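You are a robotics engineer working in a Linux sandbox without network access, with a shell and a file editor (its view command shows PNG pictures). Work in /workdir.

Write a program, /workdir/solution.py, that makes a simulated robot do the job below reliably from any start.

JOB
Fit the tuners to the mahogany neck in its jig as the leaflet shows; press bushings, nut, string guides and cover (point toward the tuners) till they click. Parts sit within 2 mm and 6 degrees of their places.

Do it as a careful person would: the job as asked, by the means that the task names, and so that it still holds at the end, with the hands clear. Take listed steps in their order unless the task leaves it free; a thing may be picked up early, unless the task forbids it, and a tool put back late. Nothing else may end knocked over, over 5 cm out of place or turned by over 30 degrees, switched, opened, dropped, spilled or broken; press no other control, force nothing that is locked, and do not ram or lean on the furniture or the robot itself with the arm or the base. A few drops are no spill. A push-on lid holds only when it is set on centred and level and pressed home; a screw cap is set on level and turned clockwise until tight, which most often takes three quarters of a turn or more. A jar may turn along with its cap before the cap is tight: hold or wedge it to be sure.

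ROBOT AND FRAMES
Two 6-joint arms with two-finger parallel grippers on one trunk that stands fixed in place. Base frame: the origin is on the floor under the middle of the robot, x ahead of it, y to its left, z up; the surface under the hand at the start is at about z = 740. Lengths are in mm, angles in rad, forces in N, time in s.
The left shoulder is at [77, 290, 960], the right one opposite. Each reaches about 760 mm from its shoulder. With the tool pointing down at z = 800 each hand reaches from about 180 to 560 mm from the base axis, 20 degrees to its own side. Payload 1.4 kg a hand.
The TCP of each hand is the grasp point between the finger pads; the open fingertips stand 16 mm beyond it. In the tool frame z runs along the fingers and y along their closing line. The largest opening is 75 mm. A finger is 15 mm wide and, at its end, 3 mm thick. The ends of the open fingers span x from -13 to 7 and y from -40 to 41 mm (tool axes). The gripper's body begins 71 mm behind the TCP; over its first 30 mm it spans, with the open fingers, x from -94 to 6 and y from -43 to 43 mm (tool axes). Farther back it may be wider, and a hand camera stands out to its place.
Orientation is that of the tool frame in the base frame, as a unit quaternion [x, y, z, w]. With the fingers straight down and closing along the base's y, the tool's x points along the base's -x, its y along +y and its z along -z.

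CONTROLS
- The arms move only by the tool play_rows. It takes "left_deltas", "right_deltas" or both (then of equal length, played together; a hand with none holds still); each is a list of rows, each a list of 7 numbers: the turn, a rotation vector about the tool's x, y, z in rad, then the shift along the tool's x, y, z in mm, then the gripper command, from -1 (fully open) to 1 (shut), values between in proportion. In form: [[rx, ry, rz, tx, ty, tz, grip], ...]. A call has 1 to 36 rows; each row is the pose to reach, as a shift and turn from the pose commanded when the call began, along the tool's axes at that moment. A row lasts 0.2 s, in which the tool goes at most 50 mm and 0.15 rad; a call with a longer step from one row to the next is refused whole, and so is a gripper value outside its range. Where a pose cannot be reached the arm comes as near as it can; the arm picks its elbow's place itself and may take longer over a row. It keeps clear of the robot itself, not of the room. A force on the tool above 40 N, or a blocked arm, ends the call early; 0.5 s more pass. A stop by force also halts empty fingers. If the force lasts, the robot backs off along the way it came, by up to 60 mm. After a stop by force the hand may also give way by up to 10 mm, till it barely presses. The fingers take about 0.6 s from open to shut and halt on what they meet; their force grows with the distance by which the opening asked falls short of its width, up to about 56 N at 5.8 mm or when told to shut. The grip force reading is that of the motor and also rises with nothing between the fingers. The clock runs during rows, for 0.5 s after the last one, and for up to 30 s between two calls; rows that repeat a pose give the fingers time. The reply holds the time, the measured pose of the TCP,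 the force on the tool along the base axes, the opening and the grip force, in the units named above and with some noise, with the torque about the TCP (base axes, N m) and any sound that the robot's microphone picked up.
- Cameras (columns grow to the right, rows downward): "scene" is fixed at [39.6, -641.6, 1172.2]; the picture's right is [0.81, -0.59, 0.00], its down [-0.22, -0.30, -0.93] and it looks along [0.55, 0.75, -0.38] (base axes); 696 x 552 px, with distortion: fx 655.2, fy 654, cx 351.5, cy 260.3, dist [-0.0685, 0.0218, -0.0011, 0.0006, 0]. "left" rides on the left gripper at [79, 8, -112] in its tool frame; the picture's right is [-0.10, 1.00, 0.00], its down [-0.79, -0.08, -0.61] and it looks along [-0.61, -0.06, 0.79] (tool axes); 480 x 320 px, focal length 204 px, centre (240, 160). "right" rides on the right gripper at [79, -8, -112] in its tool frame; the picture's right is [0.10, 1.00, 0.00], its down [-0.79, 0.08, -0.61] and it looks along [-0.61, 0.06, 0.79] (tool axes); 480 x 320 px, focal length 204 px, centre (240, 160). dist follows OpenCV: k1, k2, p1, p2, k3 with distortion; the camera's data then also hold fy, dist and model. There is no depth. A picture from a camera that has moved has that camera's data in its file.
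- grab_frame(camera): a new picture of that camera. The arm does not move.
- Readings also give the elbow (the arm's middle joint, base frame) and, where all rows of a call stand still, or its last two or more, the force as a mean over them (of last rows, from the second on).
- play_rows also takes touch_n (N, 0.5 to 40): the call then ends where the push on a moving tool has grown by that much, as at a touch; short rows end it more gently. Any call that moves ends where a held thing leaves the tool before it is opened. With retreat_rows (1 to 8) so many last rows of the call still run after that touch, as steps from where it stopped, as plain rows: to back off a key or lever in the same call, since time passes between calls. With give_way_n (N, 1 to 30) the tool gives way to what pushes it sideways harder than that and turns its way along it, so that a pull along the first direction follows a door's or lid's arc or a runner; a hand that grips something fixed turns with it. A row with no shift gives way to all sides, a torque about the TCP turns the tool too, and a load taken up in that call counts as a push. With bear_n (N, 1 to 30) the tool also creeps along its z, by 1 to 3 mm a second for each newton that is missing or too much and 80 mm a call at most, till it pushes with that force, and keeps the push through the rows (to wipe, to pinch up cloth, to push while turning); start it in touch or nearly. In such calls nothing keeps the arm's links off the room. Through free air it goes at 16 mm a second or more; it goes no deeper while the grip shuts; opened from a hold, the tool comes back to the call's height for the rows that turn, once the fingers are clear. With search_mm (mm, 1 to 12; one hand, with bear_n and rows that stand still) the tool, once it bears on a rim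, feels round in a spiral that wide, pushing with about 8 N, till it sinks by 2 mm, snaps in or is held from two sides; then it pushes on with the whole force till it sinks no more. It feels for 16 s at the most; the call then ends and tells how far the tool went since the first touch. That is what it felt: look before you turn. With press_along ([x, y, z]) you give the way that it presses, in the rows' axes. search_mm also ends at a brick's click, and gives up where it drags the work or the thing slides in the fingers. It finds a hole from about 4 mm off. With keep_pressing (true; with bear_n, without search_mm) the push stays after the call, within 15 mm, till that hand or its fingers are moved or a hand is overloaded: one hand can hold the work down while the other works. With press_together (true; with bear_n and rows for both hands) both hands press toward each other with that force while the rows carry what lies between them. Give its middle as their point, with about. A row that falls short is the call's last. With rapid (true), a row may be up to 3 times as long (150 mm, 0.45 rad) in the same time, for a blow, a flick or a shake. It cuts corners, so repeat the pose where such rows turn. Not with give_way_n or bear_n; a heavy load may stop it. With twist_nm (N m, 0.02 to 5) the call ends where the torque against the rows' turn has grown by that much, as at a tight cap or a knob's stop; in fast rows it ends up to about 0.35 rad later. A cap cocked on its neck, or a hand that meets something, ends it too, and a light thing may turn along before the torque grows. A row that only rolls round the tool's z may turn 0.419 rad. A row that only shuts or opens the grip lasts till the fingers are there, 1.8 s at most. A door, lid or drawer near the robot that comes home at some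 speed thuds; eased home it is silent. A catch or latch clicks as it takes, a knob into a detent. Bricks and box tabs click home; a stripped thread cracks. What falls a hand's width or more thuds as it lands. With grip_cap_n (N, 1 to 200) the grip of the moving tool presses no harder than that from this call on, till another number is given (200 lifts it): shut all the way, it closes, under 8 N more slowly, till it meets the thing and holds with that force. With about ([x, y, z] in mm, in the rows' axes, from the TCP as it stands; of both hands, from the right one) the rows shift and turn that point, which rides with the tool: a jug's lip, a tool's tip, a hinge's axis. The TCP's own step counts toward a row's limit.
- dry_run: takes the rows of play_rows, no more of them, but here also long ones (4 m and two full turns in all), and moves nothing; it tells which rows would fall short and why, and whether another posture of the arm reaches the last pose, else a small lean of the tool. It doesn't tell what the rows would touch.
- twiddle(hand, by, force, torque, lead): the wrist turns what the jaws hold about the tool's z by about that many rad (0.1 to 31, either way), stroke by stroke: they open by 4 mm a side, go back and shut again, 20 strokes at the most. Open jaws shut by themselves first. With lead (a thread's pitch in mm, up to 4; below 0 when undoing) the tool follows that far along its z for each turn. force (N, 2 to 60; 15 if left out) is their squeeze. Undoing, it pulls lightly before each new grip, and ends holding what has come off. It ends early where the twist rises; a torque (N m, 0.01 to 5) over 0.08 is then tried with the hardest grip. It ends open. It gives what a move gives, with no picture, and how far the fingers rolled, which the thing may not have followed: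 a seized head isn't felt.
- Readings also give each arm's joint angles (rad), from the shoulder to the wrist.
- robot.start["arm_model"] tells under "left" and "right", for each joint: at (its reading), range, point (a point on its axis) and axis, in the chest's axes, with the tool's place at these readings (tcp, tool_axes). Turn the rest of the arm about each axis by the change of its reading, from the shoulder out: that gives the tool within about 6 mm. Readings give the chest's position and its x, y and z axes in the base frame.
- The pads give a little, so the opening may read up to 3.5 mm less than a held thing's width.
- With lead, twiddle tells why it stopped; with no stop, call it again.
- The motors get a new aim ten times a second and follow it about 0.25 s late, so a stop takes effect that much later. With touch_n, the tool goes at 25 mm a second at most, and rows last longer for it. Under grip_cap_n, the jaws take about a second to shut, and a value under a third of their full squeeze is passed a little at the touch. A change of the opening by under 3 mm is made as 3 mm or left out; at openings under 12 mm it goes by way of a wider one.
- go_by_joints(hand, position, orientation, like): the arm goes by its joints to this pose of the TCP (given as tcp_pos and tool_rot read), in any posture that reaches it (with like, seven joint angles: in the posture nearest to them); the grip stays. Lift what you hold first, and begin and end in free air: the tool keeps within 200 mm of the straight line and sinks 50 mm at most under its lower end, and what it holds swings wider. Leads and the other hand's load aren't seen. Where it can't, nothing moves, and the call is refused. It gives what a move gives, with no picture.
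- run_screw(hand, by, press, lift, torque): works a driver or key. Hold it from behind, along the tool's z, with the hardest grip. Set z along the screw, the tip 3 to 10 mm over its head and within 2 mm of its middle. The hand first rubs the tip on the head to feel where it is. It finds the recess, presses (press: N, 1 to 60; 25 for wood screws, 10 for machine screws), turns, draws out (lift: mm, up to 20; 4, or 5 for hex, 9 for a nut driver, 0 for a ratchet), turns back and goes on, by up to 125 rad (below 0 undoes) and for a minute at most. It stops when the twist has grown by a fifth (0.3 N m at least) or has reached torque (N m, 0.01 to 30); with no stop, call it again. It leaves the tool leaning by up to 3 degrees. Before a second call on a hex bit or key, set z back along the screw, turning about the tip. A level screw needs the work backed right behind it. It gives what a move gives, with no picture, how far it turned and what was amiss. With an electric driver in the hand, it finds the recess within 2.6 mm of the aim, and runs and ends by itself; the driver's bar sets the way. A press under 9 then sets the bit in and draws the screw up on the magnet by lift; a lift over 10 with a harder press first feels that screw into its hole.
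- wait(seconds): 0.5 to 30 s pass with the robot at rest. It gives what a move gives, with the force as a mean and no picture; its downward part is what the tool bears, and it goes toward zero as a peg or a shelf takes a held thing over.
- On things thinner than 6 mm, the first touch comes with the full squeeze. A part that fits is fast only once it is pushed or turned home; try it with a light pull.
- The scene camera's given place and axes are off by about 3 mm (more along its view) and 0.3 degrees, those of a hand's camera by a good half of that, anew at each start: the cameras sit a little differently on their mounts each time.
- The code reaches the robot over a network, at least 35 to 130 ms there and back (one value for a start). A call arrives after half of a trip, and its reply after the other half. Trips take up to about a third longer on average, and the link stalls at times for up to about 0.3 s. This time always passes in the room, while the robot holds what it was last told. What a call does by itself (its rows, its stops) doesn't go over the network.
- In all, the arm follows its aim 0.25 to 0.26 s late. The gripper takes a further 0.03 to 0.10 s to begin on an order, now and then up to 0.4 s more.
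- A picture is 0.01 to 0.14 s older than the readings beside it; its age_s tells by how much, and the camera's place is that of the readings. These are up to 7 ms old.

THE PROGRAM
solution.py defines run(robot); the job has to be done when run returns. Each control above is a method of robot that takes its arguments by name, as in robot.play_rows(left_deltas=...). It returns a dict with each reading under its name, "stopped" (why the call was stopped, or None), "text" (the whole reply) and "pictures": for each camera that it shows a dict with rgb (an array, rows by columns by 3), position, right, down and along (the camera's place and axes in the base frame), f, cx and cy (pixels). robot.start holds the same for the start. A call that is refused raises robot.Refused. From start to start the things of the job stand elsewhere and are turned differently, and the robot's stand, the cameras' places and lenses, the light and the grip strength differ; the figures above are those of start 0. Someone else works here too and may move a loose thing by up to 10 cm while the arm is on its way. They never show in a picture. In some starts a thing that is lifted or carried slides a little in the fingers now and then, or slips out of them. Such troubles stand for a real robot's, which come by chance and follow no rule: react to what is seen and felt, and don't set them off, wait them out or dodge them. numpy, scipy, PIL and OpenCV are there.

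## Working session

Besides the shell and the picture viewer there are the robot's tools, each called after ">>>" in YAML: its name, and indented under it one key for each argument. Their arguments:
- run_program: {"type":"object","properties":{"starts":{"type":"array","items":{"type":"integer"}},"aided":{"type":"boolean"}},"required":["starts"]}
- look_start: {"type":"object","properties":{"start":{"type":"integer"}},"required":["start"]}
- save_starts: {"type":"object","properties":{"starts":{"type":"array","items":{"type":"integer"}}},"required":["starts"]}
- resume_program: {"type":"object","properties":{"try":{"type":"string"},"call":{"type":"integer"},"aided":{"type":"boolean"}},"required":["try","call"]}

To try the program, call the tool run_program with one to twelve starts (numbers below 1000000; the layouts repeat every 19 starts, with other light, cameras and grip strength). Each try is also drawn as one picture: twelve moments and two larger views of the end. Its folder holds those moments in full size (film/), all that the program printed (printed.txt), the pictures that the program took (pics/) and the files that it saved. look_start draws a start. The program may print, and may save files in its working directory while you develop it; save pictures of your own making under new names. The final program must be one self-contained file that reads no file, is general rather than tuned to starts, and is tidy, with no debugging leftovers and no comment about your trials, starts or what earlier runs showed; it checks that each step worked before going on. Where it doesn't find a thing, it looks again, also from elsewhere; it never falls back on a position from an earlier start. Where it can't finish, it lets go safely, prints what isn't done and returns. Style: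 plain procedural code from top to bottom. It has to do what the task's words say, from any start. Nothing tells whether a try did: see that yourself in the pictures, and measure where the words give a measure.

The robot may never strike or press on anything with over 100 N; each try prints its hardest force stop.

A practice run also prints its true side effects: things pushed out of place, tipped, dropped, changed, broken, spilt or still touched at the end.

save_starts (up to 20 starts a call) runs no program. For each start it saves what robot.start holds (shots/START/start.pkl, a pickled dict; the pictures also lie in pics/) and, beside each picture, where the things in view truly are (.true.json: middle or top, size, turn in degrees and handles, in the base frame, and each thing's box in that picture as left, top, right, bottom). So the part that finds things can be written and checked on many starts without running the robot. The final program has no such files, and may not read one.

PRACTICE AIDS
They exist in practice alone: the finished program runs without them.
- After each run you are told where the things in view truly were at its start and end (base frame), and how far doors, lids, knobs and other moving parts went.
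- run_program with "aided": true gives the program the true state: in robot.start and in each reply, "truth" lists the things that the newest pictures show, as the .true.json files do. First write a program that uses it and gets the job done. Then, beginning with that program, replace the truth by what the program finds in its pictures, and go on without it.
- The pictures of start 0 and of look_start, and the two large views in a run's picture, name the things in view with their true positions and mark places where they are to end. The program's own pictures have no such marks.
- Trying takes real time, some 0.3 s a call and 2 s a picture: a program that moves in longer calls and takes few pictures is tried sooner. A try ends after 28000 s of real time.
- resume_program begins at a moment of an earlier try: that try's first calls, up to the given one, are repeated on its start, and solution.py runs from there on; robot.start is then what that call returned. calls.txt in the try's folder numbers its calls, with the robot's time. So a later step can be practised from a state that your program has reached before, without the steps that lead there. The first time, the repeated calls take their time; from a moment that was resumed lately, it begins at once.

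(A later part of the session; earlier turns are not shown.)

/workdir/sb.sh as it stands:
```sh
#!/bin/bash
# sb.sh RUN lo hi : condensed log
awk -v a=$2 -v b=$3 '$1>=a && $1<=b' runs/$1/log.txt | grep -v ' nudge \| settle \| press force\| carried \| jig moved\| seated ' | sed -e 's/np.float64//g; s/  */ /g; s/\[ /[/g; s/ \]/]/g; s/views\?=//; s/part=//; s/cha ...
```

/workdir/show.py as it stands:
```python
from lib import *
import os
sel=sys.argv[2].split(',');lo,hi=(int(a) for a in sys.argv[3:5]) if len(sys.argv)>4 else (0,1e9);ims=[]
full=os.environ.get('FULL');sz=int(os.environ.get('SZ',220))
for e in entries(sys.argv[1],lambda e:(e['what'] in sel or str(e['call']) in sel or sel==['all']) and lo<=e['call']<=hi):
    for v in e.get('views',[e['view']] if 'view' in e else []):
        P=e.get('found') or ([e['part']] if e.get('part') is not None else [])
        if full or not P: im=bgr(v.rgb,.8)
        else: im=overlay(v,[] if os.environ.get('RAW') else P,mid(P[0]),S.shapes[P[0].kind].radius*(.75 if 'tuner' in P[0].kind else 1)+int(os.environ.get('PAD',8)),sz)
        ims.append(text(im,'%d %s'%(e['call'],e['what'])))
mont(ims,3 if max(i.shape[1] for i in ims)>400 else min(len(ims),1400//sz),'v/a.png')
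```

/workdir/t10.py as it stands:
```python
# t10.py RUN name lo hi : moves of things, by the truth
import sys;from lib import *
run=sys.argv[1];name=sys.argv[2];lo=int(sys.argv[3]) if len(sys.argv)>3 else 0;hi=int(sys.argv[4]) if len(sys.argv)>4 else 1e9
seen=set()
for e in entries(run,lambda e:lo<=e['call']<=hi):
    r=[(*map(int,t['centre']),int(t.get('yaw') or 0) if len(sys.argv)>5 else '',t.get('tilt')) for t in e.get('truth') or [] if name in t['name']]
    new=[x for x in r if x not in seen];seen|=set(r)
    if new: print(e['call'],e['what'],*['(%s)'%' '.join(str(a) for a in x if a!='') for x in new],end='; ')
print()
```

>>> run_program:
  starts: [11,12,4,9,13,14,16,18,10]
  aided: true

```text
start 11: the program ran to its end; ended at 2908 s after 2386 calls; force stops 0; side effects: none; picture: runs/069_start11/film.png
truly, at the start (base frame, mm): mahogany neck middle [663.0, 280.0, 777.0], turned -91.0 degrees; bass side tuner middle [455.0, -77.0, 768.0], turned -142.0 degrees; bass side tuner middle [699.0, -176.0, 762.0], turned -53.0 degrees; bass side tuner middle [690.0, -73.0, 762.0], turned 129.0 degrees; treble side tuner middle [394.0, -169.0, 762.0], turned 158.0 degrees; treble side tuner middle [602.0, -187.0, 767.0], turned 72.0 degrees; treble side tuner middle [495.0, -251.0, 762.0], turned -173.0 degrees; tuner bushing middle [443.0, 77.0, 747.0], turned 66.0 degrees; tuner bushing middle [413.0, 179.0, 753.0], turned -90.0 degrees; tuner bushing middle [431.0, -17.0, 753.0], turned -40.0 degrees; tuner bushing middle [421.0, 298.0, 753.0], turned 178.0 degrees; tuner bushing middle [379.0, -5.0, 744.0], turned 31.0 degrees; tuner bushing middle [380.0, 63.0, 744.0], turned -142.0 degrees; bone nut middle [463.0, 392.0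, 742.0], turned 126.0 degrees; truss rod cover middle [396.0, 352.0, 754.0], turned 79.0 degrees; string guide middle [451.0, 226.0, 748.0], turned -22.0 degrees
truly, at the end (base frame, mm): mahogany neck middle [545.0, 271.0, 783.0], turned -89.0 degrees; bass side tuner middle [583.0, -8.0, 777.0], turned -89.0 degrees; bass side tuner middle [583.0, 72.0, 777.0], turned -89.0 degrees; bass side tuner middle [583.0, 32.0, 777.0], turned -89.0 degrees; treble side tuner middle [512.0, -9.0, 777.0], turned 91.0 degrees; treble side tuner middle [511.0, 31.0, 777.0], turned 91.0 degrees; treble side tuner middle [511.0, 71.0, 777.0], turned 91.0 degrees; tuner bushing middle [526.0, 74.0, 783.0], turned 15.0 degrees; tuner bushing middle [526.0, 34.0, 783.0], turned -148.0 degrees; tuner bushing middle [569.0, -6.0, 783.0], turned -56.0 degrees; tuner bushing middle [568.0, 74.0, 783.0], turned -140.0 degrees; tuner bushing middle [527.0, -6.0, 783.0], turned 59.0 degrees; tuner bushing middle [568.0, 34.0, 783.0], turned 178.0 degrees; bone nut middle [546.0, 138.0, 795.0], turned 90.0 degrees; truss rod cover middle [547.0, 107.0, 783.0], turned -89.0 degrees; string guide middle [566.0, 104.0, 786.0], turned -44.0 degrees
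a tuner: the far tuner has slid in the fingers
the neck: the neck isn't in the fingers as it should be
string guide 1: the guide has slid in the fingers
All parts are fitted.
2386 1743s

start 12: the program ran to its end; ended at 3508 s after 2826 calls; force stops 1, the hardest at 40 N; side effects: none; picture: runs/069_start12/film.png
truly, at the start (base frame, mm): mahogany neck middle [665.0, 224.0, 777.0], turned -90.0 degrees; bass side tuner middle [446.0, -208.0, 767.0], turned -90.0 degrees; bass side tuner middle [525.0, -192.0, 767.0], turned 110.0 degrees; bass side tuner middle [672.0, -152.0, 765.0], turned 37.0 degrees; treble side tuner middle [391.0, -263.0, 762.0], turned 78.0 degrees; treble side tuner middle [488.0, -277.0, 767.0], turned -41.0 degrees; treble side tuner middle [673.0, -221.0, 767.0], turned -41.0 degrees; tuner bushing middle [400.0, 191.0, 753.0], turned -18.0 degrees; tuner bushing middle [417.0, 253.0, 753.0], turned 31.0 degrees; tuner bushing middle [431.0, 2.0, 753.0], turned 59.0 degrees; tuner bushing middle [412.0, 31.0, 753.0], turned -90.0 degrees; tuner bushing middle [376.0, 153.0, 744.0], turned 12.0 degrees; tuner bushing middle [382.0, 241.0, 746.0], turned 76.0 degrees; bone nut middle [424.0, 404.0, 751.0], turned -8.0 degrees; truss rod cover middle [412.0, 339.0, 754.0], turned -90.0 degrees; string guide middle [444.0, 81.0, 744.0], turned -159.0 degrees
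truly, at the end (base frame, mm): mahogany neck middle [510.0, 298.0, 765.0], turned 129.0 degrees; bass side tuner middle [581.0, 37.0, 777.0], turned -89.0 degrees; bass side tuner middle [582.0, -31.0, 782.0], turned -66.0 degrees; bass side tuner middle [582.0, -4.0, 777.0], turned -91.0 degrees; treble side tuner middle [466.0, 111.0, 758.0], turned -13.0 degrees; treble side tuner middle [471.0, 7.0, 747.0], turned 35.0 degrees; treble side tuner middle [431.0, -16.0, 752.0], turned -84.0 degrees; tuner bushing middle [378.0, 496.0, 765.0], turned 133.0 degrees; tuner bushing middle [370.0, 439.0, 764.0], turned -48.0 degrees; tuner bushing middle [320.0, 502.0, 764.0], turned -136.0 degrees; tuner bushing middle [353.0, 528.0, 764.0], turned -64.0 degrees; tuner bushing middle [345.0, 470.0, 764.0], turned -154.0 degrees; tuner bushing middle [403.0, 465.0, 764.0], turned 75.0 degrees; bone nut middle [411.0, 408.0, 768.0], turned -50.0 degrees; truss rod cover middle [418.0, 338.0, 754.0], turned -91.0 degrees; string guide middle [444.0, 86.0, 744.0], turned 171.0 degrees
a tuner: the far tuner has slid in the fingers
bushing 2: the bushing doesn't sit in its place
bushing 6: the bushing has slid in the fingers
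the nut: the nut doesn't sit in its place
the nut: the nut isn't in the fingers as it should be
the nut: the neck isn't to be found
the nut: the neck isn't to be found
the nut: the neck isn't to be found
the nut: the neck isn't to be found
the nut: the neck isn't to be found
the nut: the neck isn't to be found
the nut: the neck isn't to be found
the nut: the neck isn't to be found
the nut: the neck isn't to be found
the nut: the neck isn't to be found
the nut: the left hand was stopped
the nut: the nut isn't where it was
Not done: the nut, the cover, string guide 1, string guide 2, the last check of the neck
2826 1969s

start 4: the program ran to its end; ended at 2713 s after 2001 calls; force stops 0; side effects: none; picture: runs/069_start4/film.png
truly, at the start (base frame, mm): mahogany neck middle [518.0, 201.0, 777.0], turned -90.0 degrees; bass side tuner middle [261.0, -185.0, 767.0], turned 167.0 degrees; bass side tuner middle [395.0, -168.0, 767.0], turned -90.0 degrees; bass side tuner middle [550.0, -160.0, 761.0], turned -28.0 degrees; treble side tuner middle [261.0, -253.0, 767.0], turned 96.0 degrees; treble side tuner middle [375.0, -264.0, 767.0], turned 123.0 degrees; treble side tuner middle [477.0, -246.0, 767.0], turned -152.0 degrees; tuner bushing middle [253.0, 60.0, 753.0], turned -34.0 degrees; tuner bushing middle [277.0, 152.0, 753.0], turned -5.0 degrees; tuner bushing middle [298.0, -15.0, 744.0], turned -144.0 degrees; tuner bushing middle [296.0, 78.0, 744.0], turned 52.0 degrees; tuner bushing middle [297.0, 17.0, 744.0], turned -128.0 degrees; tuner bushing middle [286.0, -98.0, 744.0], turned 4.0 degrees; bone nut middle [278.0, 410.0, 751.0], turned 0.0 degrees; truss rod cover middle [231.0, 302.0, 754.0], turned -44.0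 degrees; string guide middle [206.0, 207.0, 744.0], turned -19.0 degrees
truly, at the end (base frame, mm): mahogany neck middle [393.0, 221.0, 783.0], turned -90.0 degrees; bass side tuner middle [428.0, 21.0, 777.0], turned -90.0 degrees; bass side tuner middle [428.0, -19.0, 777.0], turned -90.0 degrees; treble side tuner middle [357.0, 21.0, 777.0], turned 90.0 degrees; treble side tuner middle [357.0, -59.0, 777.0], turned 90.0 degrees; treble side tuner middle [357.0, -19.0, 777.0], turned 90.0 degrees; tuner bushing middle [413.0, 24.0, 783.0], turned -70.0 degrees; tuner bushing middle [371.0, 24.0, 783.0], turned -177.0 degrees; tuner bushing middle [371.0, -16.0, 783.0], turned 31.0 degrees; tuner bushing middle [413.0, -16.0, 783.0], turned -125.0 degrees; bone nut middle [393.0, 88.0, 795.0], turned -90.0 degrees; truss rod cover middle [393.0, 57.0, 783.0], turned -90.0 degrees; string guide middle [374.0, 54.0, 786.0], turned 150.0 degrees; string guide middle [412.0, 54.0, 786.0], turned 48.0 degrees; neck jig middle [392.0, 222.0, 755.0], turned -90.0 degrees; fittings board middle [254.0, 180.0, 748.0], turned -90.0 degrees
string guide 2: the guide doesn't sit in its place
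string guide 2: the guide has slid in the fingers
All parts are fitted.
2001 1663s

start 9: the program ran to its end; ended at 2342 s after 1803 calls; force stops 0; side effects: none; picture: runs/069_start9/film.png
truly, at the start (base frame, mm): mahogany neck middle [661.0, 160.0, 777.0], turned -90.0 degrees; bass side tuner middle [462.0, -184.0, 767.0], turned 70.0 degrees; bass side tuner middle [542.0, -220.0, 767.0], turned -95.0 degrees; bass side tuner middle [638.0, -207.0, 767.0], turned -46.0 degrees; treble side tuner middle [459.0, -293.0, 767.0], turned -35.0 degrees; treble side tuner middle [555.0, -276.0, 767.0], turned -175.0 degrees; treble side tuner middle [626.0, -357.0, 762.0], turned -155.0 degrees; tuner bushing middle [418.0, 195.0, 753.0], turned 150.0 degrees; tuner bushing middle [406.0, 226.0, 754.0], turned 86.0 degrees; tuner bushing middle [409.0, 115.0, 753.0], turned 93.0 degrees; tuner bushing middle [435.0, -25.0, 753.0], turned 5.0 degrees; tuner bushing middle [394.0, -24.0, 753.0], turned -77.0 degrees; tuner bushing middle [398.0, -80.0, 753.0], turned 77.0 degrees; bone nut middle [387.0, 370.0, 751.0], turned -179.0 degrees; truss rod cover middle [441.0, 280.0, 751.0], turned 140.0 degrees; string guide middle [449.0, 164.0, 748.0], turned 16.0 degrees
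truly, at the end (base frame, mm): mahogany neck middle [544.0, 172.0, 783.0], turned -90.0 degrees; bass side tuner middle [579.0, -69.0, 777.0], turned -90.0 degrees; bass side tuner middle [579.0, -109.0, 777.0], turned -90.0 degrees; bass side tuner middle [579.0, -29.0, 777.0], turned -90.0 degrees; treble side tuner middle [507.0, -69.0, 777.0], turned 90.0 degrees; treble side tuner middle [507.0, -109.0, 777.0], turned 90.0 degrees; treble side tuner middle [507.0, -29.0, 777.0], turned 90.0 degrees; tuner bushing middle [522.0, -66.0, 783.0], turned -149.0 degrees; tuner bushing middle [564.0, -26.0, 783.0], turned 116.0 degrees; tuner bushing middle [564.0, -66.0, 783.0], turned 70.0 degrees; tuner bushing middle [522.0, -26.0, 783.0], turned -138.0 degrees; tuner bushing middle [522.0, -106.0, 783.0], turned 124.0 degrees; tuner bushing middle [564.0, -106.0, 783.0], turned 41.0 degrees; bone nut middle [543.0, 38.0, 795.0], turned 90.0 degrees; truss rod cover middle [543.0, 7.0, 783.0], turned -90.0 degrees; string guide middle [562.0, 4.0, 786.0], turned 45.0 degrees
a tuner: the near tuner has slid in the fingers
bushing 1: the bushing isn't where it was
the cover: the cover isn't in the fingers as it should be
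All parts are fitted.
1803 1432s

start 13: the program ran to its end; ended at 3573 s after 3256 calls; force stops 0; side effects: none; picture: runs/069_start13/film.png
truly, at the start (base frame, mm): mahogany neck middle [652.0, 197.0, 777.0], turned -90.0 degrees; bass side tuner middle [416.0, -144.0, 767.0], turned -177.0 degrees; bass side tuner middle [518.0, -119.0, 763.0], turned -105.0 degrees; bass side tuner middle [715.0, -213.0, 758.0], turned -129.0 degrees; treble side tuner middle [418.0, -244.0, 767.0], turned -4.0 degrees; treble side tuner middle [475.0, -265.0, 767.0], turned 119.0 degrees; treble side tuner middle [590.0, -299.0, 760.0], turned -122.0 degrees; tuner bushing middle [414.0, 40.0, 753.0], turned -144.0 degrees; tuner bushing middle [410.0, 159.0, 753.0], turned 79.0 degrees; tuner bushing middle [442.0, -56.0, 746.0], turned -7.0 degrees; tuner bushing middle [376.0, 234.0, 744.0], turned 63.0 degrees; tuner bushing middle [382.0, -34.0, 746.0], turned -33.0 degrees; tuner bushing middle [448.0, 162.0, 744.0], turned -123.0 degrees; bone nut middle [412.0, 405.0, 754.0], turned -90.0 degrees; truss rod cover middle [412.0, 339.0, 754.0], turned -90.0 degrees; string guide middle [466.0, 223.0, 744.0], turned 170.0 degrees
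truly, at the end (base frame, mm): mahogany neck middle [543.0, 223.0, 783.0], turned -90.0 degrees; bass side tuner middle [580.0, -17.0, 777.0], turned -90.0 degrees; bass side tuner middle [580.0, -57.0, 777.0], turned -90.0 degrees; bass side tuner middle [580.0, 23.0, 777.0], turned -90.0 degrees; treble side tuner middle [508.0, -18.0, 777.0], turned 90.0 degrees; treble side tuner middle [508.0, -58.0, 777.0], turned 90.0 degrees; treble side tuner middle [508.0, 22.0, 777.0], turned 90.0 degrees; tuner bushing middle [565.0, -54.0, 783.0], turned 167.0 degrees; tuner bushing middle [523.0, -14.0, 783.0], turned 144.0 degrees; tuner bushing middle [565.0, 26.0, 783.0], turned 135.0 degrees; tuner bushing middle [523.0, -54.0, 783.0], turned -92.0 degrees; tuner bushing middle [565.0, -14.0, 783.0], turned -118.0 degrees; string guide middle [466.0, 223.0, 744.0], turned 170.0 degrees; string guide middle [418.0, 96.0, 753.0], turned 65.0 degrees; fittings board middle [412.0, 169.0, 748.0], turned -90.0 degrees; neck jig middle [543.0, 223.0, 755.0], turned -90.0 degrees
the neck: the neck doesn't lie true
bushing 1: the bushing has slid in the fingers
bushing 5: the bushing isn't in the fingers as it should be
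bushing 5: the bushing doesn't sit in its place
bushing 6: no loose bushing is in sight
bushing 6: no loose bushing is in sight
bushing 6: no loose bushing is in sight
bushing 6: no loose bushing is in sight
bushing 6: no loose bushing is in sight
bushing 6: no loose bushing is in sight
bushing 6: no loose bushing is in sight
bushing 6: no loose bushing is in sight
bushing 6: no loose bushing is in sight
bushing 6: no loose bushing is in sight
bushing 6: no loose bushing is in sight
bushing 6: no loose bushing is in sight
bushing 6: no loose bushing is in sight
bushing 6: no loose bushing is in sight
Not done: bushing 6, the nut, the cover, string guide 1, string guide 2, the last check of the neck
3256 2179s

start 14: the program ran to its end; ended at 3318 s after 2533 calls; force stops 1, the hardest at 40 N; side effects: none; picture: runs/069_start14/film.png
truly, at the start (base frame, mm): mahogany neck middle [685.0, 228.0, 777.0], turned -88.0 degrees; bass side tuner middle [421.0, -139.0, 767.0], turned 98.0 degrees; bass side tuner middle [548.0, -166.0, 767.0], turned -95.0 degrees; bass side tuner middle [603.0, -153.0, 767.0], turned -8.0 degrees; treble side tuner middle [410.0, -220.0, 769.0], turned -72.0 degrees; treble side tuner middle [501.0, -232.0, 767.0], turned -65.0 degrees; treble side tuner middle [591.0, -287.0, 769.0], turned -12.0 degrees; tuner bushing middle [376.0, 195.0, 744.0], turned -12.0 degrees; tuner bushing middle [447.0, 52.0, 744.0], turned 114.0 degrees; tuner bushing middle [390.0, 118.0, 753.0], turned -1.0 degrees; tuner bushing middle [412.0, 31.0, 753.0], turned -90.0 degrees; tuner bushing middle [399.0, -53.0, 753.0], turned -85.0 degrees; tuner bushing middle [446.0, -26.0, 744.0], turned 76.0 degrees; bone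 nut middle [384.0, 378.0, 750.0], turned -180.0 degrees; truss rod cover middle [430.0, 368.0, 754.0], turned -81.0 degrees; string guide middle [423.0, 132.0, 753.0], turned 151.0 degrees
truly, at the end (base frame, mm): mahogany neck middle [543.0, 221.0, 783.0], turned -90.0 degrees; bass side tuner middle [579.0, 21.0, 777.0], turned -90.0 degrees; bass side tuner middle [579.0, -59.0, 777.0], turned -90.0 degrees; bass side tuner middle [579.0, -19.0, 777.0], turned -90.0 degrees; treble side tuner middle [507.0, -20.0, 777.0], turned 91.0 degrees; treble side tuner middle [507.0, -60.0, 777.0], turned 90.0 degrees; treble side tuner middle [507.0, 20.0, 777.0], turned 90.0 degrees; tuner bushing middle [522.0, 24.0, 783.0], turned -44.0 degrees; tuner bushing middle [564.0, -16.0, 783.0], turned 132.0 degrees; tuner bushing middle [564.0, 24.0, 783.0], turned -75.0 degrees; tuner bushing middle [522.0, -16.0, 783.0], turned 167.0 degrees; tuner bushing middle [522.0, -56.0, 783.0], turned -10.0 degrees; tuner bushing middle [564.0, -56.0, 783.0], turned 126.0 degrees; bone nut middle [543.0, 88.0, 795.0], turned 90.0 degrees; truss rod cover middle [543.0, 57.0, 783.0], turned -90.0 degrees; string guide middle [562.0, 54.0, 786.0], turned 169.0 degrees
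the nut: the nut can't be brought to its place in this grip
the nut: the nut won't go into its slot
the nut: the nut doesn't sit in its place
the nut: the nut has slid in the fingers
string guide 1: the guide won't go into its place
string guide 1: the guide has slid in the fingers
string guide 2: the guide doesn't sit in its place
All parts are fitted.
2533 2133s

start 16: the program ran to its end; ended at 1969 s after 1559 calls; force stops 1, the hardest at 40 N; side effects: none; picture: runs/069_start16/film.png
truly, at the start (base frame, mm): mahogany neck middle [678.0, 182.0, 777.0], turned -93.0 degrees; bass side tuner middle [411.0, -188.0, 767.0], turned 64.0 degrees; bass side tuner middle [569.0, -349.0, 762.0], turned -172.0 degrees; bass side tuner middle [681.0, -189.0, 764.0], turned 85.0 degrees; treble side tuner middle [464.0, -252.0, 767.0], turned -172.0 degrees; treble side tuner middle [575.0, -276.0, 767.0], turned 33.0 degrees; treble side tuner middle [470.0, -322.0, 767.0], turned 147.0 degrees; tuner bushing middle [404.0, 154.0, 753.0], turned -156.0 degrees; tuner bushing middle [402.0, -94.0, 753.0], turned 113.0 degrees; tuner bushing middle [390.0, -132.0, 753.0], turned 45.0 degrees; tuner bushing middle [447.0, 127.0, 744.0], turned 81.0 degrees; tuner bushing middle [442.0, -25.0, 747.0], turned -113.0 degrees; tuner bushing middle [444.0, -74.0, 744.0], turned -151.0 degrees; bone nut middle [412.0, 340.0, 751.0], turned -64.0 degrees; truss rod cover middle [366.0, 291.0, 745.0], turned -89.0 degrees; string guide middle [452.0, 265.0, 744.0], turned 141.0 degrees
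truly, at the end (base frame, mm): mahogany neck middle [542.0, 172.0, 783.0], turned -90.0 degrees; tuner board middle [545.0, -251.0, 744.0], turned -92.0 degrees; fittings board middle [410.0, 120.0, 748.0], turned -90.0 degrees
All parts are fitted.
1559 1301s

start 18: the program ran to its end; ended at 2468 s after 2257 calls; force stops 0; side effects: none; picture: runs/069_start18/film.png
truly, at the start (base frame, mm): mahogany neck middle [582.0, 223.0, 777.0], turned -93.0 degrees; bass side tuner middle [367.0, -146.0, 767.0], turned -36.0 degrees; bass side tuner middle [437.0, -157.0, 767.0], turned 28.0 degrees; bass side tuner middle [597.0, -139.0, 758.0], turned 175.0 degrees; treble side tuner middle [357.0, -244.0, 767.0], turned 90.0 degrees; treble side tuner middle [395.0, -298.0, 761.0], turned -112.0 degrees; treble side tuner middle [514.0, -270.0, 767.0], turned -106.0 degrees; tuner bushing middle [310.0, 196.0, 753.0], turned 66.0 degrees; tuner bushing middle [303.0, 232.0, 753.0], turned -70.0 degrees; tuner bushing middle [344.0, 1.0, 747.0], turned 94.0 degrees; tuner bushing middle [346.0, -75.0, 744.0], turned -161.0 degrees; tuner bushing middle [280.0, -2.0, 744.0], turned 167.0 degrees; tuner bushing middle [348.0, 76.0, 744.0], turned 29.0 degrees; bone nut middle [346.0, 417.0, 742.0], turned -144.0 degrees; truss rod cover middle [345.0, 342.0, 749.0], turned -2.0 degrees; string guide middle [260.0, 287.0, 744.0], turned -16.0 degrees
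truly, at the end (base frame, mm): mahogany neck middle [447.0, 221.0, 783.0], turned -90.0 degrees; neck jig middle [445.0, 222.0, 755.0], turned -89.0 degrees; tuner board middle [445.0, -205.0, 744.0], turned -90.0 degrees
the neck: the neck doesn't lie true
the neck: the neck doesn't lie true
All parts are fitted.
2257 1611s

start 10: the program ran to its end; ended at 2349 s after 1774 calls; force stops 0; side effects: none; picture: runs/069_start10/film.png
truly, at the start (base frame, mm): mahogany neck middle [586.0, 201.0, 777.0], turned -91.0 degrees; bass side tuner middle [353.0, -155.0, 767.0], turned -130.0 degrees; bass side tuner middle [454.0, -129.0, 767.0], turned 85.0 degrees; bass side tuner middle [547.0, -187.0, 767.0], turned 145.0 degrees; treble side tuner middle [366.0, -299.0, 762.0], turned -165.0 degrees; treble side tuner middle [435.0, -274.0, 767.0], turned -166.0 degrees; treble side tuner middle [528.0, -287.0, 766.0], turned -59.0 degrees; tuner bushing middle [300.0, 267.0, 753.0], turned 89.0 degrees; tuner bushing middle [292.0, 128.0, 753.0], turned -172.0 degrees; tuner bushing middle [344.0, 229.0, 744.0], turned -86.0 degrees; tuner bushing middle [346.0, -18.0, 744.0], turned 37.0 degrees; tuner bushing middle [292.0, -84.0, 753.0], turned 143.0 degrees; tuner bushing middle [277.0, -29.0, 744.0], turned 161.0 degrees; bone nut middle [353.0, 394.0, 742.0], turned -57.0 degrees; truss rod cover middle [278.0, 316.0, 745.0], turned -70.0 degrees; string guide middle [349.0, 345.0, 744.0], turned 59.0 degrees
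truly, at the end (base frame, mm): mahogany neck middle [443.0, 221.0, 783.0], turned -90.0 degrees; bass side tuner middle [478.0, 20.0, 777.0], turned -90.0 degrees; bass side tuner middle [478.0, -60.0, 777.0], turned -90.0 degrees; bass side tuner middle [478.0, -20.0, 777.0], turned -90.0 degrees; treble side tuner middle [406.0, -20.0, 777.0], turned 90.0 degrees; treble side tuner middle [406.0, -60.0, 777.0], turned 90.0 degrees; treble side tuner middle [407.0, 20.0, 777.0], turned 90.0 degrees; bone nut middle [442.0, 87.0, 795.0], turned 90.0 degrees; truss rod cover middle [442.0, 56.0, 783.0], turned -89.0 degrees; fittings board middle [313.0, 170.0, 748.0], turned -90.0 degrees; neck jig middle [442.0, 222.0, 755.0], turned -90.0 degrees; tuner board middle [445.0, -205.0, 744.0], turned -90.0 degrees
the neck: the neck doesn't lie true
string guide 2: the guide has slid in the fingers
All parts are fitted.
1774 1448s
```

```bash
cd /workdir; a=$(grep "checkpoint" runs/069_start12/log.txt | tail -1 | cut -d' ' -f1); ./sb.sh 069_start12 $a $((a+260)) 150 | head -42; python t10.py 069_start12 nut $a $((a+300)) y | cut -c1-700; python t10.py 069_start12 mahog $a $((a+300)) | cut -c1-400
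```

```text
1613 checkpoint name=bushing 6
1623 inspect m170/74,m66/39 <nut [-118.5 427.2 752.4] t92 c0.92 e0.57> found=<nut [-113.2 425.9 751.7] t90 c1.02 e0.68>
1623 slots lead=-0.25
1625 plan left width=43.00 direct=False cost=14.49
1631 before m152/128 <nut [-113.1 415.8 751.7] t90 c0.97 e0.73> ch=[-0.3 0. -0.1 -0.9 -0.6 0.]
1646 shut miss=[-0.4 0.2 -0.6 0.2 -0.3 1.6] width=41.60
1654 held m70/22 <nut [-130.5 411.8 759.1] t12 c0.99 e0.56> ch=[-0.1 -0.1 0. -0.5 0.8 -0.8]
1656 aside off=[-0.2 0.4 0.1 -0.3 -0.2 0.4] <nut [-130.5 408.9 749.5] t12 c0.00 e0.00>
1668 inspect m160/74,m57/32 <nut [-130.8 408.7 749.9] t12 c0.00 e1.00> found=<nut [-131.4 408.8 749.] t0 c1.18 e0.68>,<guide [-160.1 370.8 741.5] t73 
1668 slots lead=0.34
1670 plan left width=43.00 direct=True cost=3.09
1675 before m109/71 <nut [-131.7 408.8 749.] t0 c1.15 e0.62> ch=[-0.3 -0.2 0.3 -0.3 -0. 0.]
1679 shut miss=[-0. -0. -0.1 0.4 0.1 -1.] width=41.80
1686 held m66/13 <nut [-0.3 106.2 804.] t1 c0.76 e0.61> ch=[-1.3 0. -0. 0. -0.7 0.5]
1692 slide landed=3.85 off=[1.9 -2.4 3.7] swing=[-0.5 0.5 -0.4]
1693 slide landed=3.85 off=[1.7 -1.9 3.6] swing=[-0.6 0.6 -0.2]
1694 slide landed=3.85 off=[1.9 -1.8 3.4] swing=[-0.7 0.7 0.]
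1699 slide landed=3.19 off=[1.2 -2.4 3.3] swing=[-0.2 0.8 0.2]
1700 slide landed=3.19 off=[0.8 -2.1 2.] swing=[-1.2 0.8 -0.1]
1701 slide landed=3.19 off=[0.8 -2. 1.6] swing=[-1.2 0.8 -0.1]
1717 measure m59/46,m66/15 <nut [0.9 107.8 791.4] t6 c0.05 e0.44> off=[5.6 -1.1 1.2 0.5 1.6 0.7]
1717 pressplan hand=left cost=0.28 yaw=340 pitch=30
1726 touch <nut [0.9 107.8 791.4] t6 c0.00 e1.00> miss=[-0.2 -0.1 -2.]
1739 pressplan hand=left cost=1.09 yaw=300 pitch=35
1748 touch <nut [0.9 107.8 791.4] t6 c0.00 e1.00> miss=[-0.3 0.1 -1.9]
1771 measure m68/27,m105/105 <nut [1.2 104.1 792.9] t25 c0.04 e0.48> off=[-24.7 0.6 0.1 1.1 -2.1 2.1]
1791 measure m66/28,m108/108,m99/15,m169/41 <nut [1.1 104. 793.] t30 c0.11 e0.43> off=[-30.1 0.1 -0.1 1.1 -2.3 2.2]
1791 setback the nut doesn't sit in its place
1805 plan left width=43.00 direct=True cost=9.07
1809 before m84/26 <nut [0.7 103.9 793.] t30 c0.53 e0.40> ch=[-0.4 0.1 -0.1 -0.8 -0.3 0.]
1825 shut miss=[-0.1 0.9 -0.3 -0.6 0.5 -4.] width=42.80
1829 >> play_rows heard: pop
1834 held m19/0 <nut [-132. 410.4 772.9] t2 c0.92 e0.45> ch=[1. 0.5 -0.1 -0.4 0.6 0.3]
1838 aside off=[1.1 0.2 0.1 -2. 3.3 21.9] <nut [-130. 408. 749.] t0 c0.00 e0.00>
1850 inspect m27/7,m3/3 <nut [-132. 411.3 770.9] t1 c0.00 e1.00> found=<nut [-137.7 414.8 756.1] t23 c0.72 e0.28>,<nut [-153.3 424.9 754.5] t105 c0.62
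1850 slots lead=-0.01
1872 slots lead=-0.02
1613 checkpoint (429 403 751 -9 90); 1646 shut (430 402 751 -90 90); 1654 held (412 392 763 120 12); 1656 aside (411 390 754 120 12); 1668 inspect (411 391 754 120 0); 1679 shut (412 391 754 120 0); 1686 held (543 89 807 90 1); 1692 slide (546 86 798 89 1); 1693 slide (546 86 798 90 1); 1694 slide (546 87 798 90 1); 1699 slide (545 87 798 90 1); 1700 slide (544 86 798 90 1); 1701 slide (544 86 798 90 0); 1717 measure (543 88 796 90 35); 1739 pressplan (544 88 796 90 35); 1825 shut (543 88 798 90 35); 1834 held (410 393 782 -59 42); 1838 aside (410 393 782 -58 41); 1850 inspect (404 399 768 -51 90); 1872 slots (411 405 766 -9 89); 1874 plan (411 405 766 -7 89); 1880 before (411 405 766 -11 89
1613 checkpoint (544 222 783 0); 1717 measure (543 222 783 0); 1825 shut (543 222 784 0); 1834 held (509 294 766 2); 1850 inspect (509 294 765 0); 1872 slots (508 292 766 1); 1902 shut (509 291 766 1); 
```

```bash
cd /workdir && a=$(grep "checkpoint" runs/069_start13/log.txt | tail -2 | head -1 | cut -d' ' -f1); ./sb.sh 069_start13 $a $((a+460)) 150 | head -52; python t10.py 069_start13 bushing $a 3300 | cut -c1-1000
```

```text
1117 checkpoint name=bushing 4
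1128 inspect m134/0,m153/31 <bushing [-166. 252. 740.2] t0 c0.56 e0.49> found=<bushing [-165.7 252.7 740.] t0 c0.78 e0.45>
1130 plan left width=14.10 direct=True cost=3.43
1135 before m103/2 <bushing [-164.7 252.2 740.1] t0 c0.30 e0.49> ch=[-0.1 -0.1 0.1 1. -0.5 0.]
1153 >> play_rows heard: thud
1153 shut miss=[0.3 0.5 0.1 -2.4 0.7 -1.1] width=0.00
1153 lost width=0.00 at=[-172.1 252.3 758.3]
1153 setback the bushing isn't in the fingers as it should be
1186 recount m328/87,m283/184,m345/245,m411/191 found=<guide [-121.2 120.4 750.5] t73 c0.51 e0.28>,<guide [-68. 239.6 741.5] t73 c0.38 e0.22>
1196 measure m46/14,m95/53 <bushing [24.8 44.6 778.3] t5 c-0.66 e0.20> off=[5.4 0.1 0.6 2.5 1.3 -0.2]
1206 inspect m167/14,m116/2 <bushing [-176.4 -221.2 744.1] t63 c0.00 e1.00> found=<bushing [-176. -223.4 744.1] t63 c0.93 e0.42>
1208 plan right width=14.10 direct=True cost=3.84
1213 before m61/0 <bushing [-176.3 -223.7 744.1] t63 c0.83 e0.40> ch=[0. 0. -0.3 -0.2 -0.2 -0.]
1232 shut miss=[-0.8 -0.3 -0. 1.5 0.1 1.2] width=13.30
1240 held m130/71 <bushing [20.8 42.1 797.3] t2 c0.61 e0.53> ch=[-0.4 0.6 -0. 0. -0.1 -2.9] slid=True other=((0.2), (0.53))
1245 tap aim=[0.2 0.2 0.] over=[1.8 1.6 21.2] off=[3.5 2.7 16.]
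1246 sink z=15.09
1251 tap aim=[0.5 0.2 0.] over=[1.1 1.7 21.7] off=[1. 0.8 18.6]
1256 tap aim=[-0.2 -0.2 0.] over=[2.1 -0.1 22.1] off=[3.4 0.1 17.5]
1260 tap aim=[-0.2 0. 0.] over=[-0.2 0.3 19.6] off=[1.8 1.4 17.1]
1266 tap aim=[-0.8 -0.8 0.] over=[-0.2 0.1 20.9] off=[1.4 1. 16.9]
1267 sink z=16.70
1272 tap aim=[0.8 -0.8 0.] over=[-1.4 -1.2 20.1] off=[0.7 0.3 16.8]
1273 sink z=16.65
1277 tap aim=[0. 1.2 0.] over=[-0.3 0.2 20.2] off=[0. -0.1 16.9]
1278 sink z=16.28
1281 held m141/78 <bushing [19.5 45. 801.9] t0 c0.61 e0.58> ch=[0.1 -0.3 0. 0. 0. 0.1]
1286 tap aim=[-1.8 -0.5 0.] over=[-0.5 -0.4 19.1] off=[0.7 -0.1 16.4]
1287 sink z=15.57
1292 tap aim=[1.5 0.5 0.] over=[-0.8 -1.4 18.4] off=[1.2 -0. 16.8]
1293 sink z=16.65
1298 tap aim=[-1.5 0.8 0.] over=[0.7 0.6 19.7] off=[0.7 0.6 17.1]
1303 tap aim=[-1.5 -1.8 0.] over=[-0.4 0.6 21.5] off=[0.7 0.1 17.8]
1309 tap aim=[2.8 1.2 0.] over=[0. 1. 22.2] off=[1.5 1.1 15.3]
1310 sink z=12.47
1317 tap aim=[0.8 2.5 0.] over=[0.8 0. 17.1] off=[0.7 0.2 16.7]
1318 sink z=16.30
1323 tap aim=[1.2 0.5 0.] over=[0.2 0.2 20.8] off=[0.8 0.7 17.1]
1326 held m136/78 <bushing [20.1 43. 802.8] t1 c0.42 e0.52> ch=[0. -0.1 0. 0.1 0.1 0.]
1330 tap aim=[0.5 -1.8 0.] over=[-0.1 0.5 20.1] off=[-1.1 -0.8 15.2]
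1331 sink z=14.50
1348 measure m246/115,m66/32 <bushing [20.2 42.9 777.5] t4 c-0.15 e0.21> off=[-0.5 3.8 0.9 -2.3 -0.3 -1.]
1370 measure m64/29,m86/43,m88/11,m183/35 <bushing [22.5 40.9 777.8] t5 c-0.38 e0.15> off=[0.6 4.5 -0.8 0.1 -2.3 -0.6]
1370 pressplan hand=right cost=3.15 yaw=30 pitch=40
1381 touch <bushing [23. 43.3 779.5] t1 c0.00 e1.00> miss=[-0.6 -0.6 -3.8]
1394 pressplan hand=left cost=3.18 yaw=340 pitch=40
1414 touch <bushing [23. 43.3 779.5] t1 c0.00 e1.00> miss=[-2.4 1.5 -1.7]
1437 measure m66/26,m88/47 <bushing [21.6 41.7 777.2] t4 c-0.48 e0.21> off=[-3. 2.1 0.2 -1.5 -1.7 -1.3]
1458 measure m64/25,m78/32,m87/15,m175/31 <bushing [21.9 46.9 779.3] t10 c-0.53 e0.18> off=[8.5 5.1 -0.5 -1.1 3.5 0.8]
1458 setback the bushing doesn't sit in its place
1478 measure m65/31,m91/46 <bushing [22.1 41.5 778.2] t9 c-0.49 e0.22> off=[-0.6 9.4 -1. -0.7 -2.1 -0.3]
1487 inspect m62/29,m96/53 <bushing [23. 43.3 779.5] t1 c0.00 e1.00> found=<bushing [12.4 36.6 788.3] t63 c0.77 e0.39>
1117 checkpoint (565 -54 783 0) (523 -14 783 0) (365 -237 746 63) (523 -54 783 0) (565 -14 783 0); 1128 inspect (376 234 744 0); 1153 shut (-175 132 54 99); 1232 shut (367 -239 748 65); 1240 held (560 22 803 5); 1245 tap (564 26 799 4); 1246 sink (565 26 799 4); 1251 tap (562 24 802 4); 1256 tap (564 23 801 4); 1260 tap (562 25 801 4); 1266 tap (561 23 801 3); 1267 sink (562 24 800 3); 1272 tap (562 23 801 3); 1277 tap (561 25 801 3); 1278 sink (563 26 801 3); 1281 held (558 25 807 4); 1286 tap (560 22 800 3); 1292 tap (564 23 801 3); 1293 sink (565 24 801 3); 1298 tap (560 25 801 5); 1303 tap (560 22 801 3); 1309 tap (565 26 799 3); 1310 sink (565 26 796 3); 1317 tap (562 26 801 3); 1318 sink (564 27 800 3); 1323 tap (562 25 801 3); 1326 held (559 23 808 3); 1330 tap (560 21 799 4); 1348 measure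 (553 17 791 90); 1394 pressplan (554 18 790 63); 1414 touch (551 17 790 63); 1509 shut (552 16 790 62); 1517 held (565 27 806 3); 1521 tap (565 27 799 3); 1522 sink (565 26 793 2); 1535 measur
```

```bash
cd /workdir && awk '$1>=1135 && $1<=1153' runs/069_start13/log.txt | cut -c1-130 | sed 's/  */ /g'; SZ=260 PAD=14 python show.py 069_start12 measure,before 1700 1810
```

```text
1135 before view=m103/2 part=<bushing [-164.7 252.2 740.1] t0 c0.30 e0.49> change=[-0.1 -0.1 0.1 1. -0.5 0. ]
1135 settle miss=[ 1.8 -2.1 -4.3] across=1.50 q3=2.62 swing=0.14
1136 nudge ask=8,26,0,-31,8,5 got=7,30,0,-33,7,2 surplus=[ 0.2 0.4 -0. -0.4 -0.7 1. ]
1136 settle miss=[ 0.3 -1.6 0.6] across=1.50 q3=2.62 swing=0.01
1137 nudge ask=7,0,0,-3,5,3 got=2,0,0,2,0,0 surplus=[ 0.2 0.1 0. 0.4 -1.7 1.6]
1137 settle miss=[ 0.8 -1. 0.7] across=1.50 q3=2.62 swing=0.11
1137 settle miss=[ 0.8 -1. 0.7] across=1.50 q3=2.62 swing=0.11
1137 settle miss=[ 0.8 -1. -5.3] across=1.30 q3=2.62 swing=0.11
1138 nudge ask=3,28,0,-28,3,4 got=7,24,0,-23,4,3 surplus=[ 0. -0.1 0.2 1.2 -1.1 1.1]
1138 settle miss=[ 1. 0.4 -0.5] across=1.30 q3=2.62 swing=0.22
1138 settle miss=[ 1. 0.4 -0.5] across=1.30 q3=2.62 swing=0.22
1138 settle miss=[ 1. 0.4 -4.5] across=1.70 q3=2.62 swing=0.22
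1139 nudge ask=0,24,0,-25,4,4 got=2,18,4,-26,12,2 surplus=[-0.2 0.4 0.1 1.1 -2.3 -0.7]
1139 settle miss=[-0.1 -1.3 -1.9] across=1.70 q3=2.63 swing=-0.06
1140 nudge ask=0,8,0,-7,-7,4 got=1,2,0,-3,-2,2 surplus=[-0.4 0.7 0.1 -1.1 -1.9 -2.9]
1140 settle miss=[-0.4 -0.1 -1.4] across=1.70 q3=2.63 swing=-0.06
1141 nudge ask=-4,5,0,-2,-9,1 got=-5,0,0,-2,-5,0 surplus=[-0.5 1. -0.2 -2.1 -3.6 -4. ]
1141 settle miss=[-0.5 0.2 -1.3] across=1.70 q3=2.63 swing=-0.00
1141 settle miss=[-0.5 0.2 2.7] across=1.30 q3=2.63 swing=-0.00
1142 nudge ask=-3,-15,0,16,-5,0 got=-3,-7,-2,19,0,1 surplus=[-0.2 -0.4 -0. 2.5 -2.2 2.6]
1142 settle miss=[ 2.9 -1. 3.6] across=1.30 q3=2.62 swing=-0.14
1143 nudge ask=-4,-13,0,0,-8,-2 got=0,-14,0,0,-5,0 surplus=[-0.4 -0.4 0. 2.8 -2.3 2.6]
1143 settle miss=[-0.2 0.2 -0.5] across=1.30 q3=2.62 swing=-0.10
1143 settle miss=[-0.2 0.2 -0.5] across=1.30 q3=2.62 swing=-0.10
1143 settle miss=[-0.2 0.2 -4.5] across=1.70 q3=2.62 swing=-0.10
1144 nudge ask=-1,21,0,-17,-3,-2 got=-2,12,2,-30,-2,0 surplus=[ 0. 0.7 -0. -0.7 -0.9 -0.6]
1144 settle miss=[-4.8 1.9 -5.4] across=1.70 q3=2.63 swing=-0.06
1145 nudge ask=-1,13,0,11,0,-3 got=-4,2,0,-1,-7,-3 surplus=[ 0.6 1.8 0. -5.9 0.8 -5. ]
1145 settle miss=[-4.8 1.8 -4.6] across=1.70 q3=2.63 swing=0.05
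1146 nudge ask=0,9,0,14,1,-2 got=2,1,-2,1,0,2 surplus=[ 0.7 3.1 -0.3 -10.4 1.4 -8.4]
1146 settle miss=[-4.4 1.3 -3.9] across=1.70 q3=2.62 swing=-0.03
1146 settle miss=[-4.4 1.3 0.1] across=1.30 q3=2.62 swing=-0.03
1147 nudge ask=0,-12,0,31,0,-2 got=-2,-3,-4,51,0,-2 surplus=[ 0.3 1.4 -0.4 -4.7 -0.5 -3. ]
1147 settle miss=[ 5.2 -1.4 4. ] across=1.30 q3=2.62 swing=-0.03
1148 nudge ask=0,-7,0,-18,1,-3 got=-1,-2,2,-2,0,0 surplus=[-0. 0.1 -0.4 1.4 -2.3 0.9]
1148 settle miss=[ 5.1 -2.1 3.9] across=1.30 q3=2.62 swing=-0.02
1149 nudge ask=4,-6,0,-18,4,0 got=3,-2,0,-21,2,-7 surplus=[-0.2 0.2 0.1 0.9 -1.3 1.3]
1149 settle miss=[ 0.3 -0.6 1.4] across=1.30 q3=2.62 swing=0.26
1149 settle miss=[ 0.3 -0.6 -2.6] across=1.70 q3=2.62 swing=0.26
1150 nudge ask=2,14,0,-13,2,6 got=4,6,4,-28,3,3 surplus=[ 0.3 0.9 -0.2 -1.2 -0. -0.4]
1150 settle miss=[-4.4 0.8 -4.2] across=1.70 q3=2.63 swing=0.08
1151 nudge ask=3,9,0,12,2,3 got=3,1,0,0,4,2 surplus=[ 0.6 2. -0. -6.3 1.5 -4.4]
1151 settle miss=[-4. 1. -3.8] across=1.70 q3=2.63 swing=0.19
1152 nudge ask=0,8,0,12,0,4 got=4,2,0,4,5,5 surplus=[ 0.7 3.1 -0.2 -9.7 2.8 -7.8]
1152 settle miss=[-3.6 1.1 -3.9] across=1.70 q3=2.63 swing=-0.20
1153 >> play_rows heard: thud
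1153 shut miss=[ 0.3 0.5 0.1 -2.4 0.7 -1.1] width=0.00
1153 lost width=0.00 at=[-172.1 252.3 758.3]
1153 setback trouble=the bushing isn't in the fingers as it should be
```

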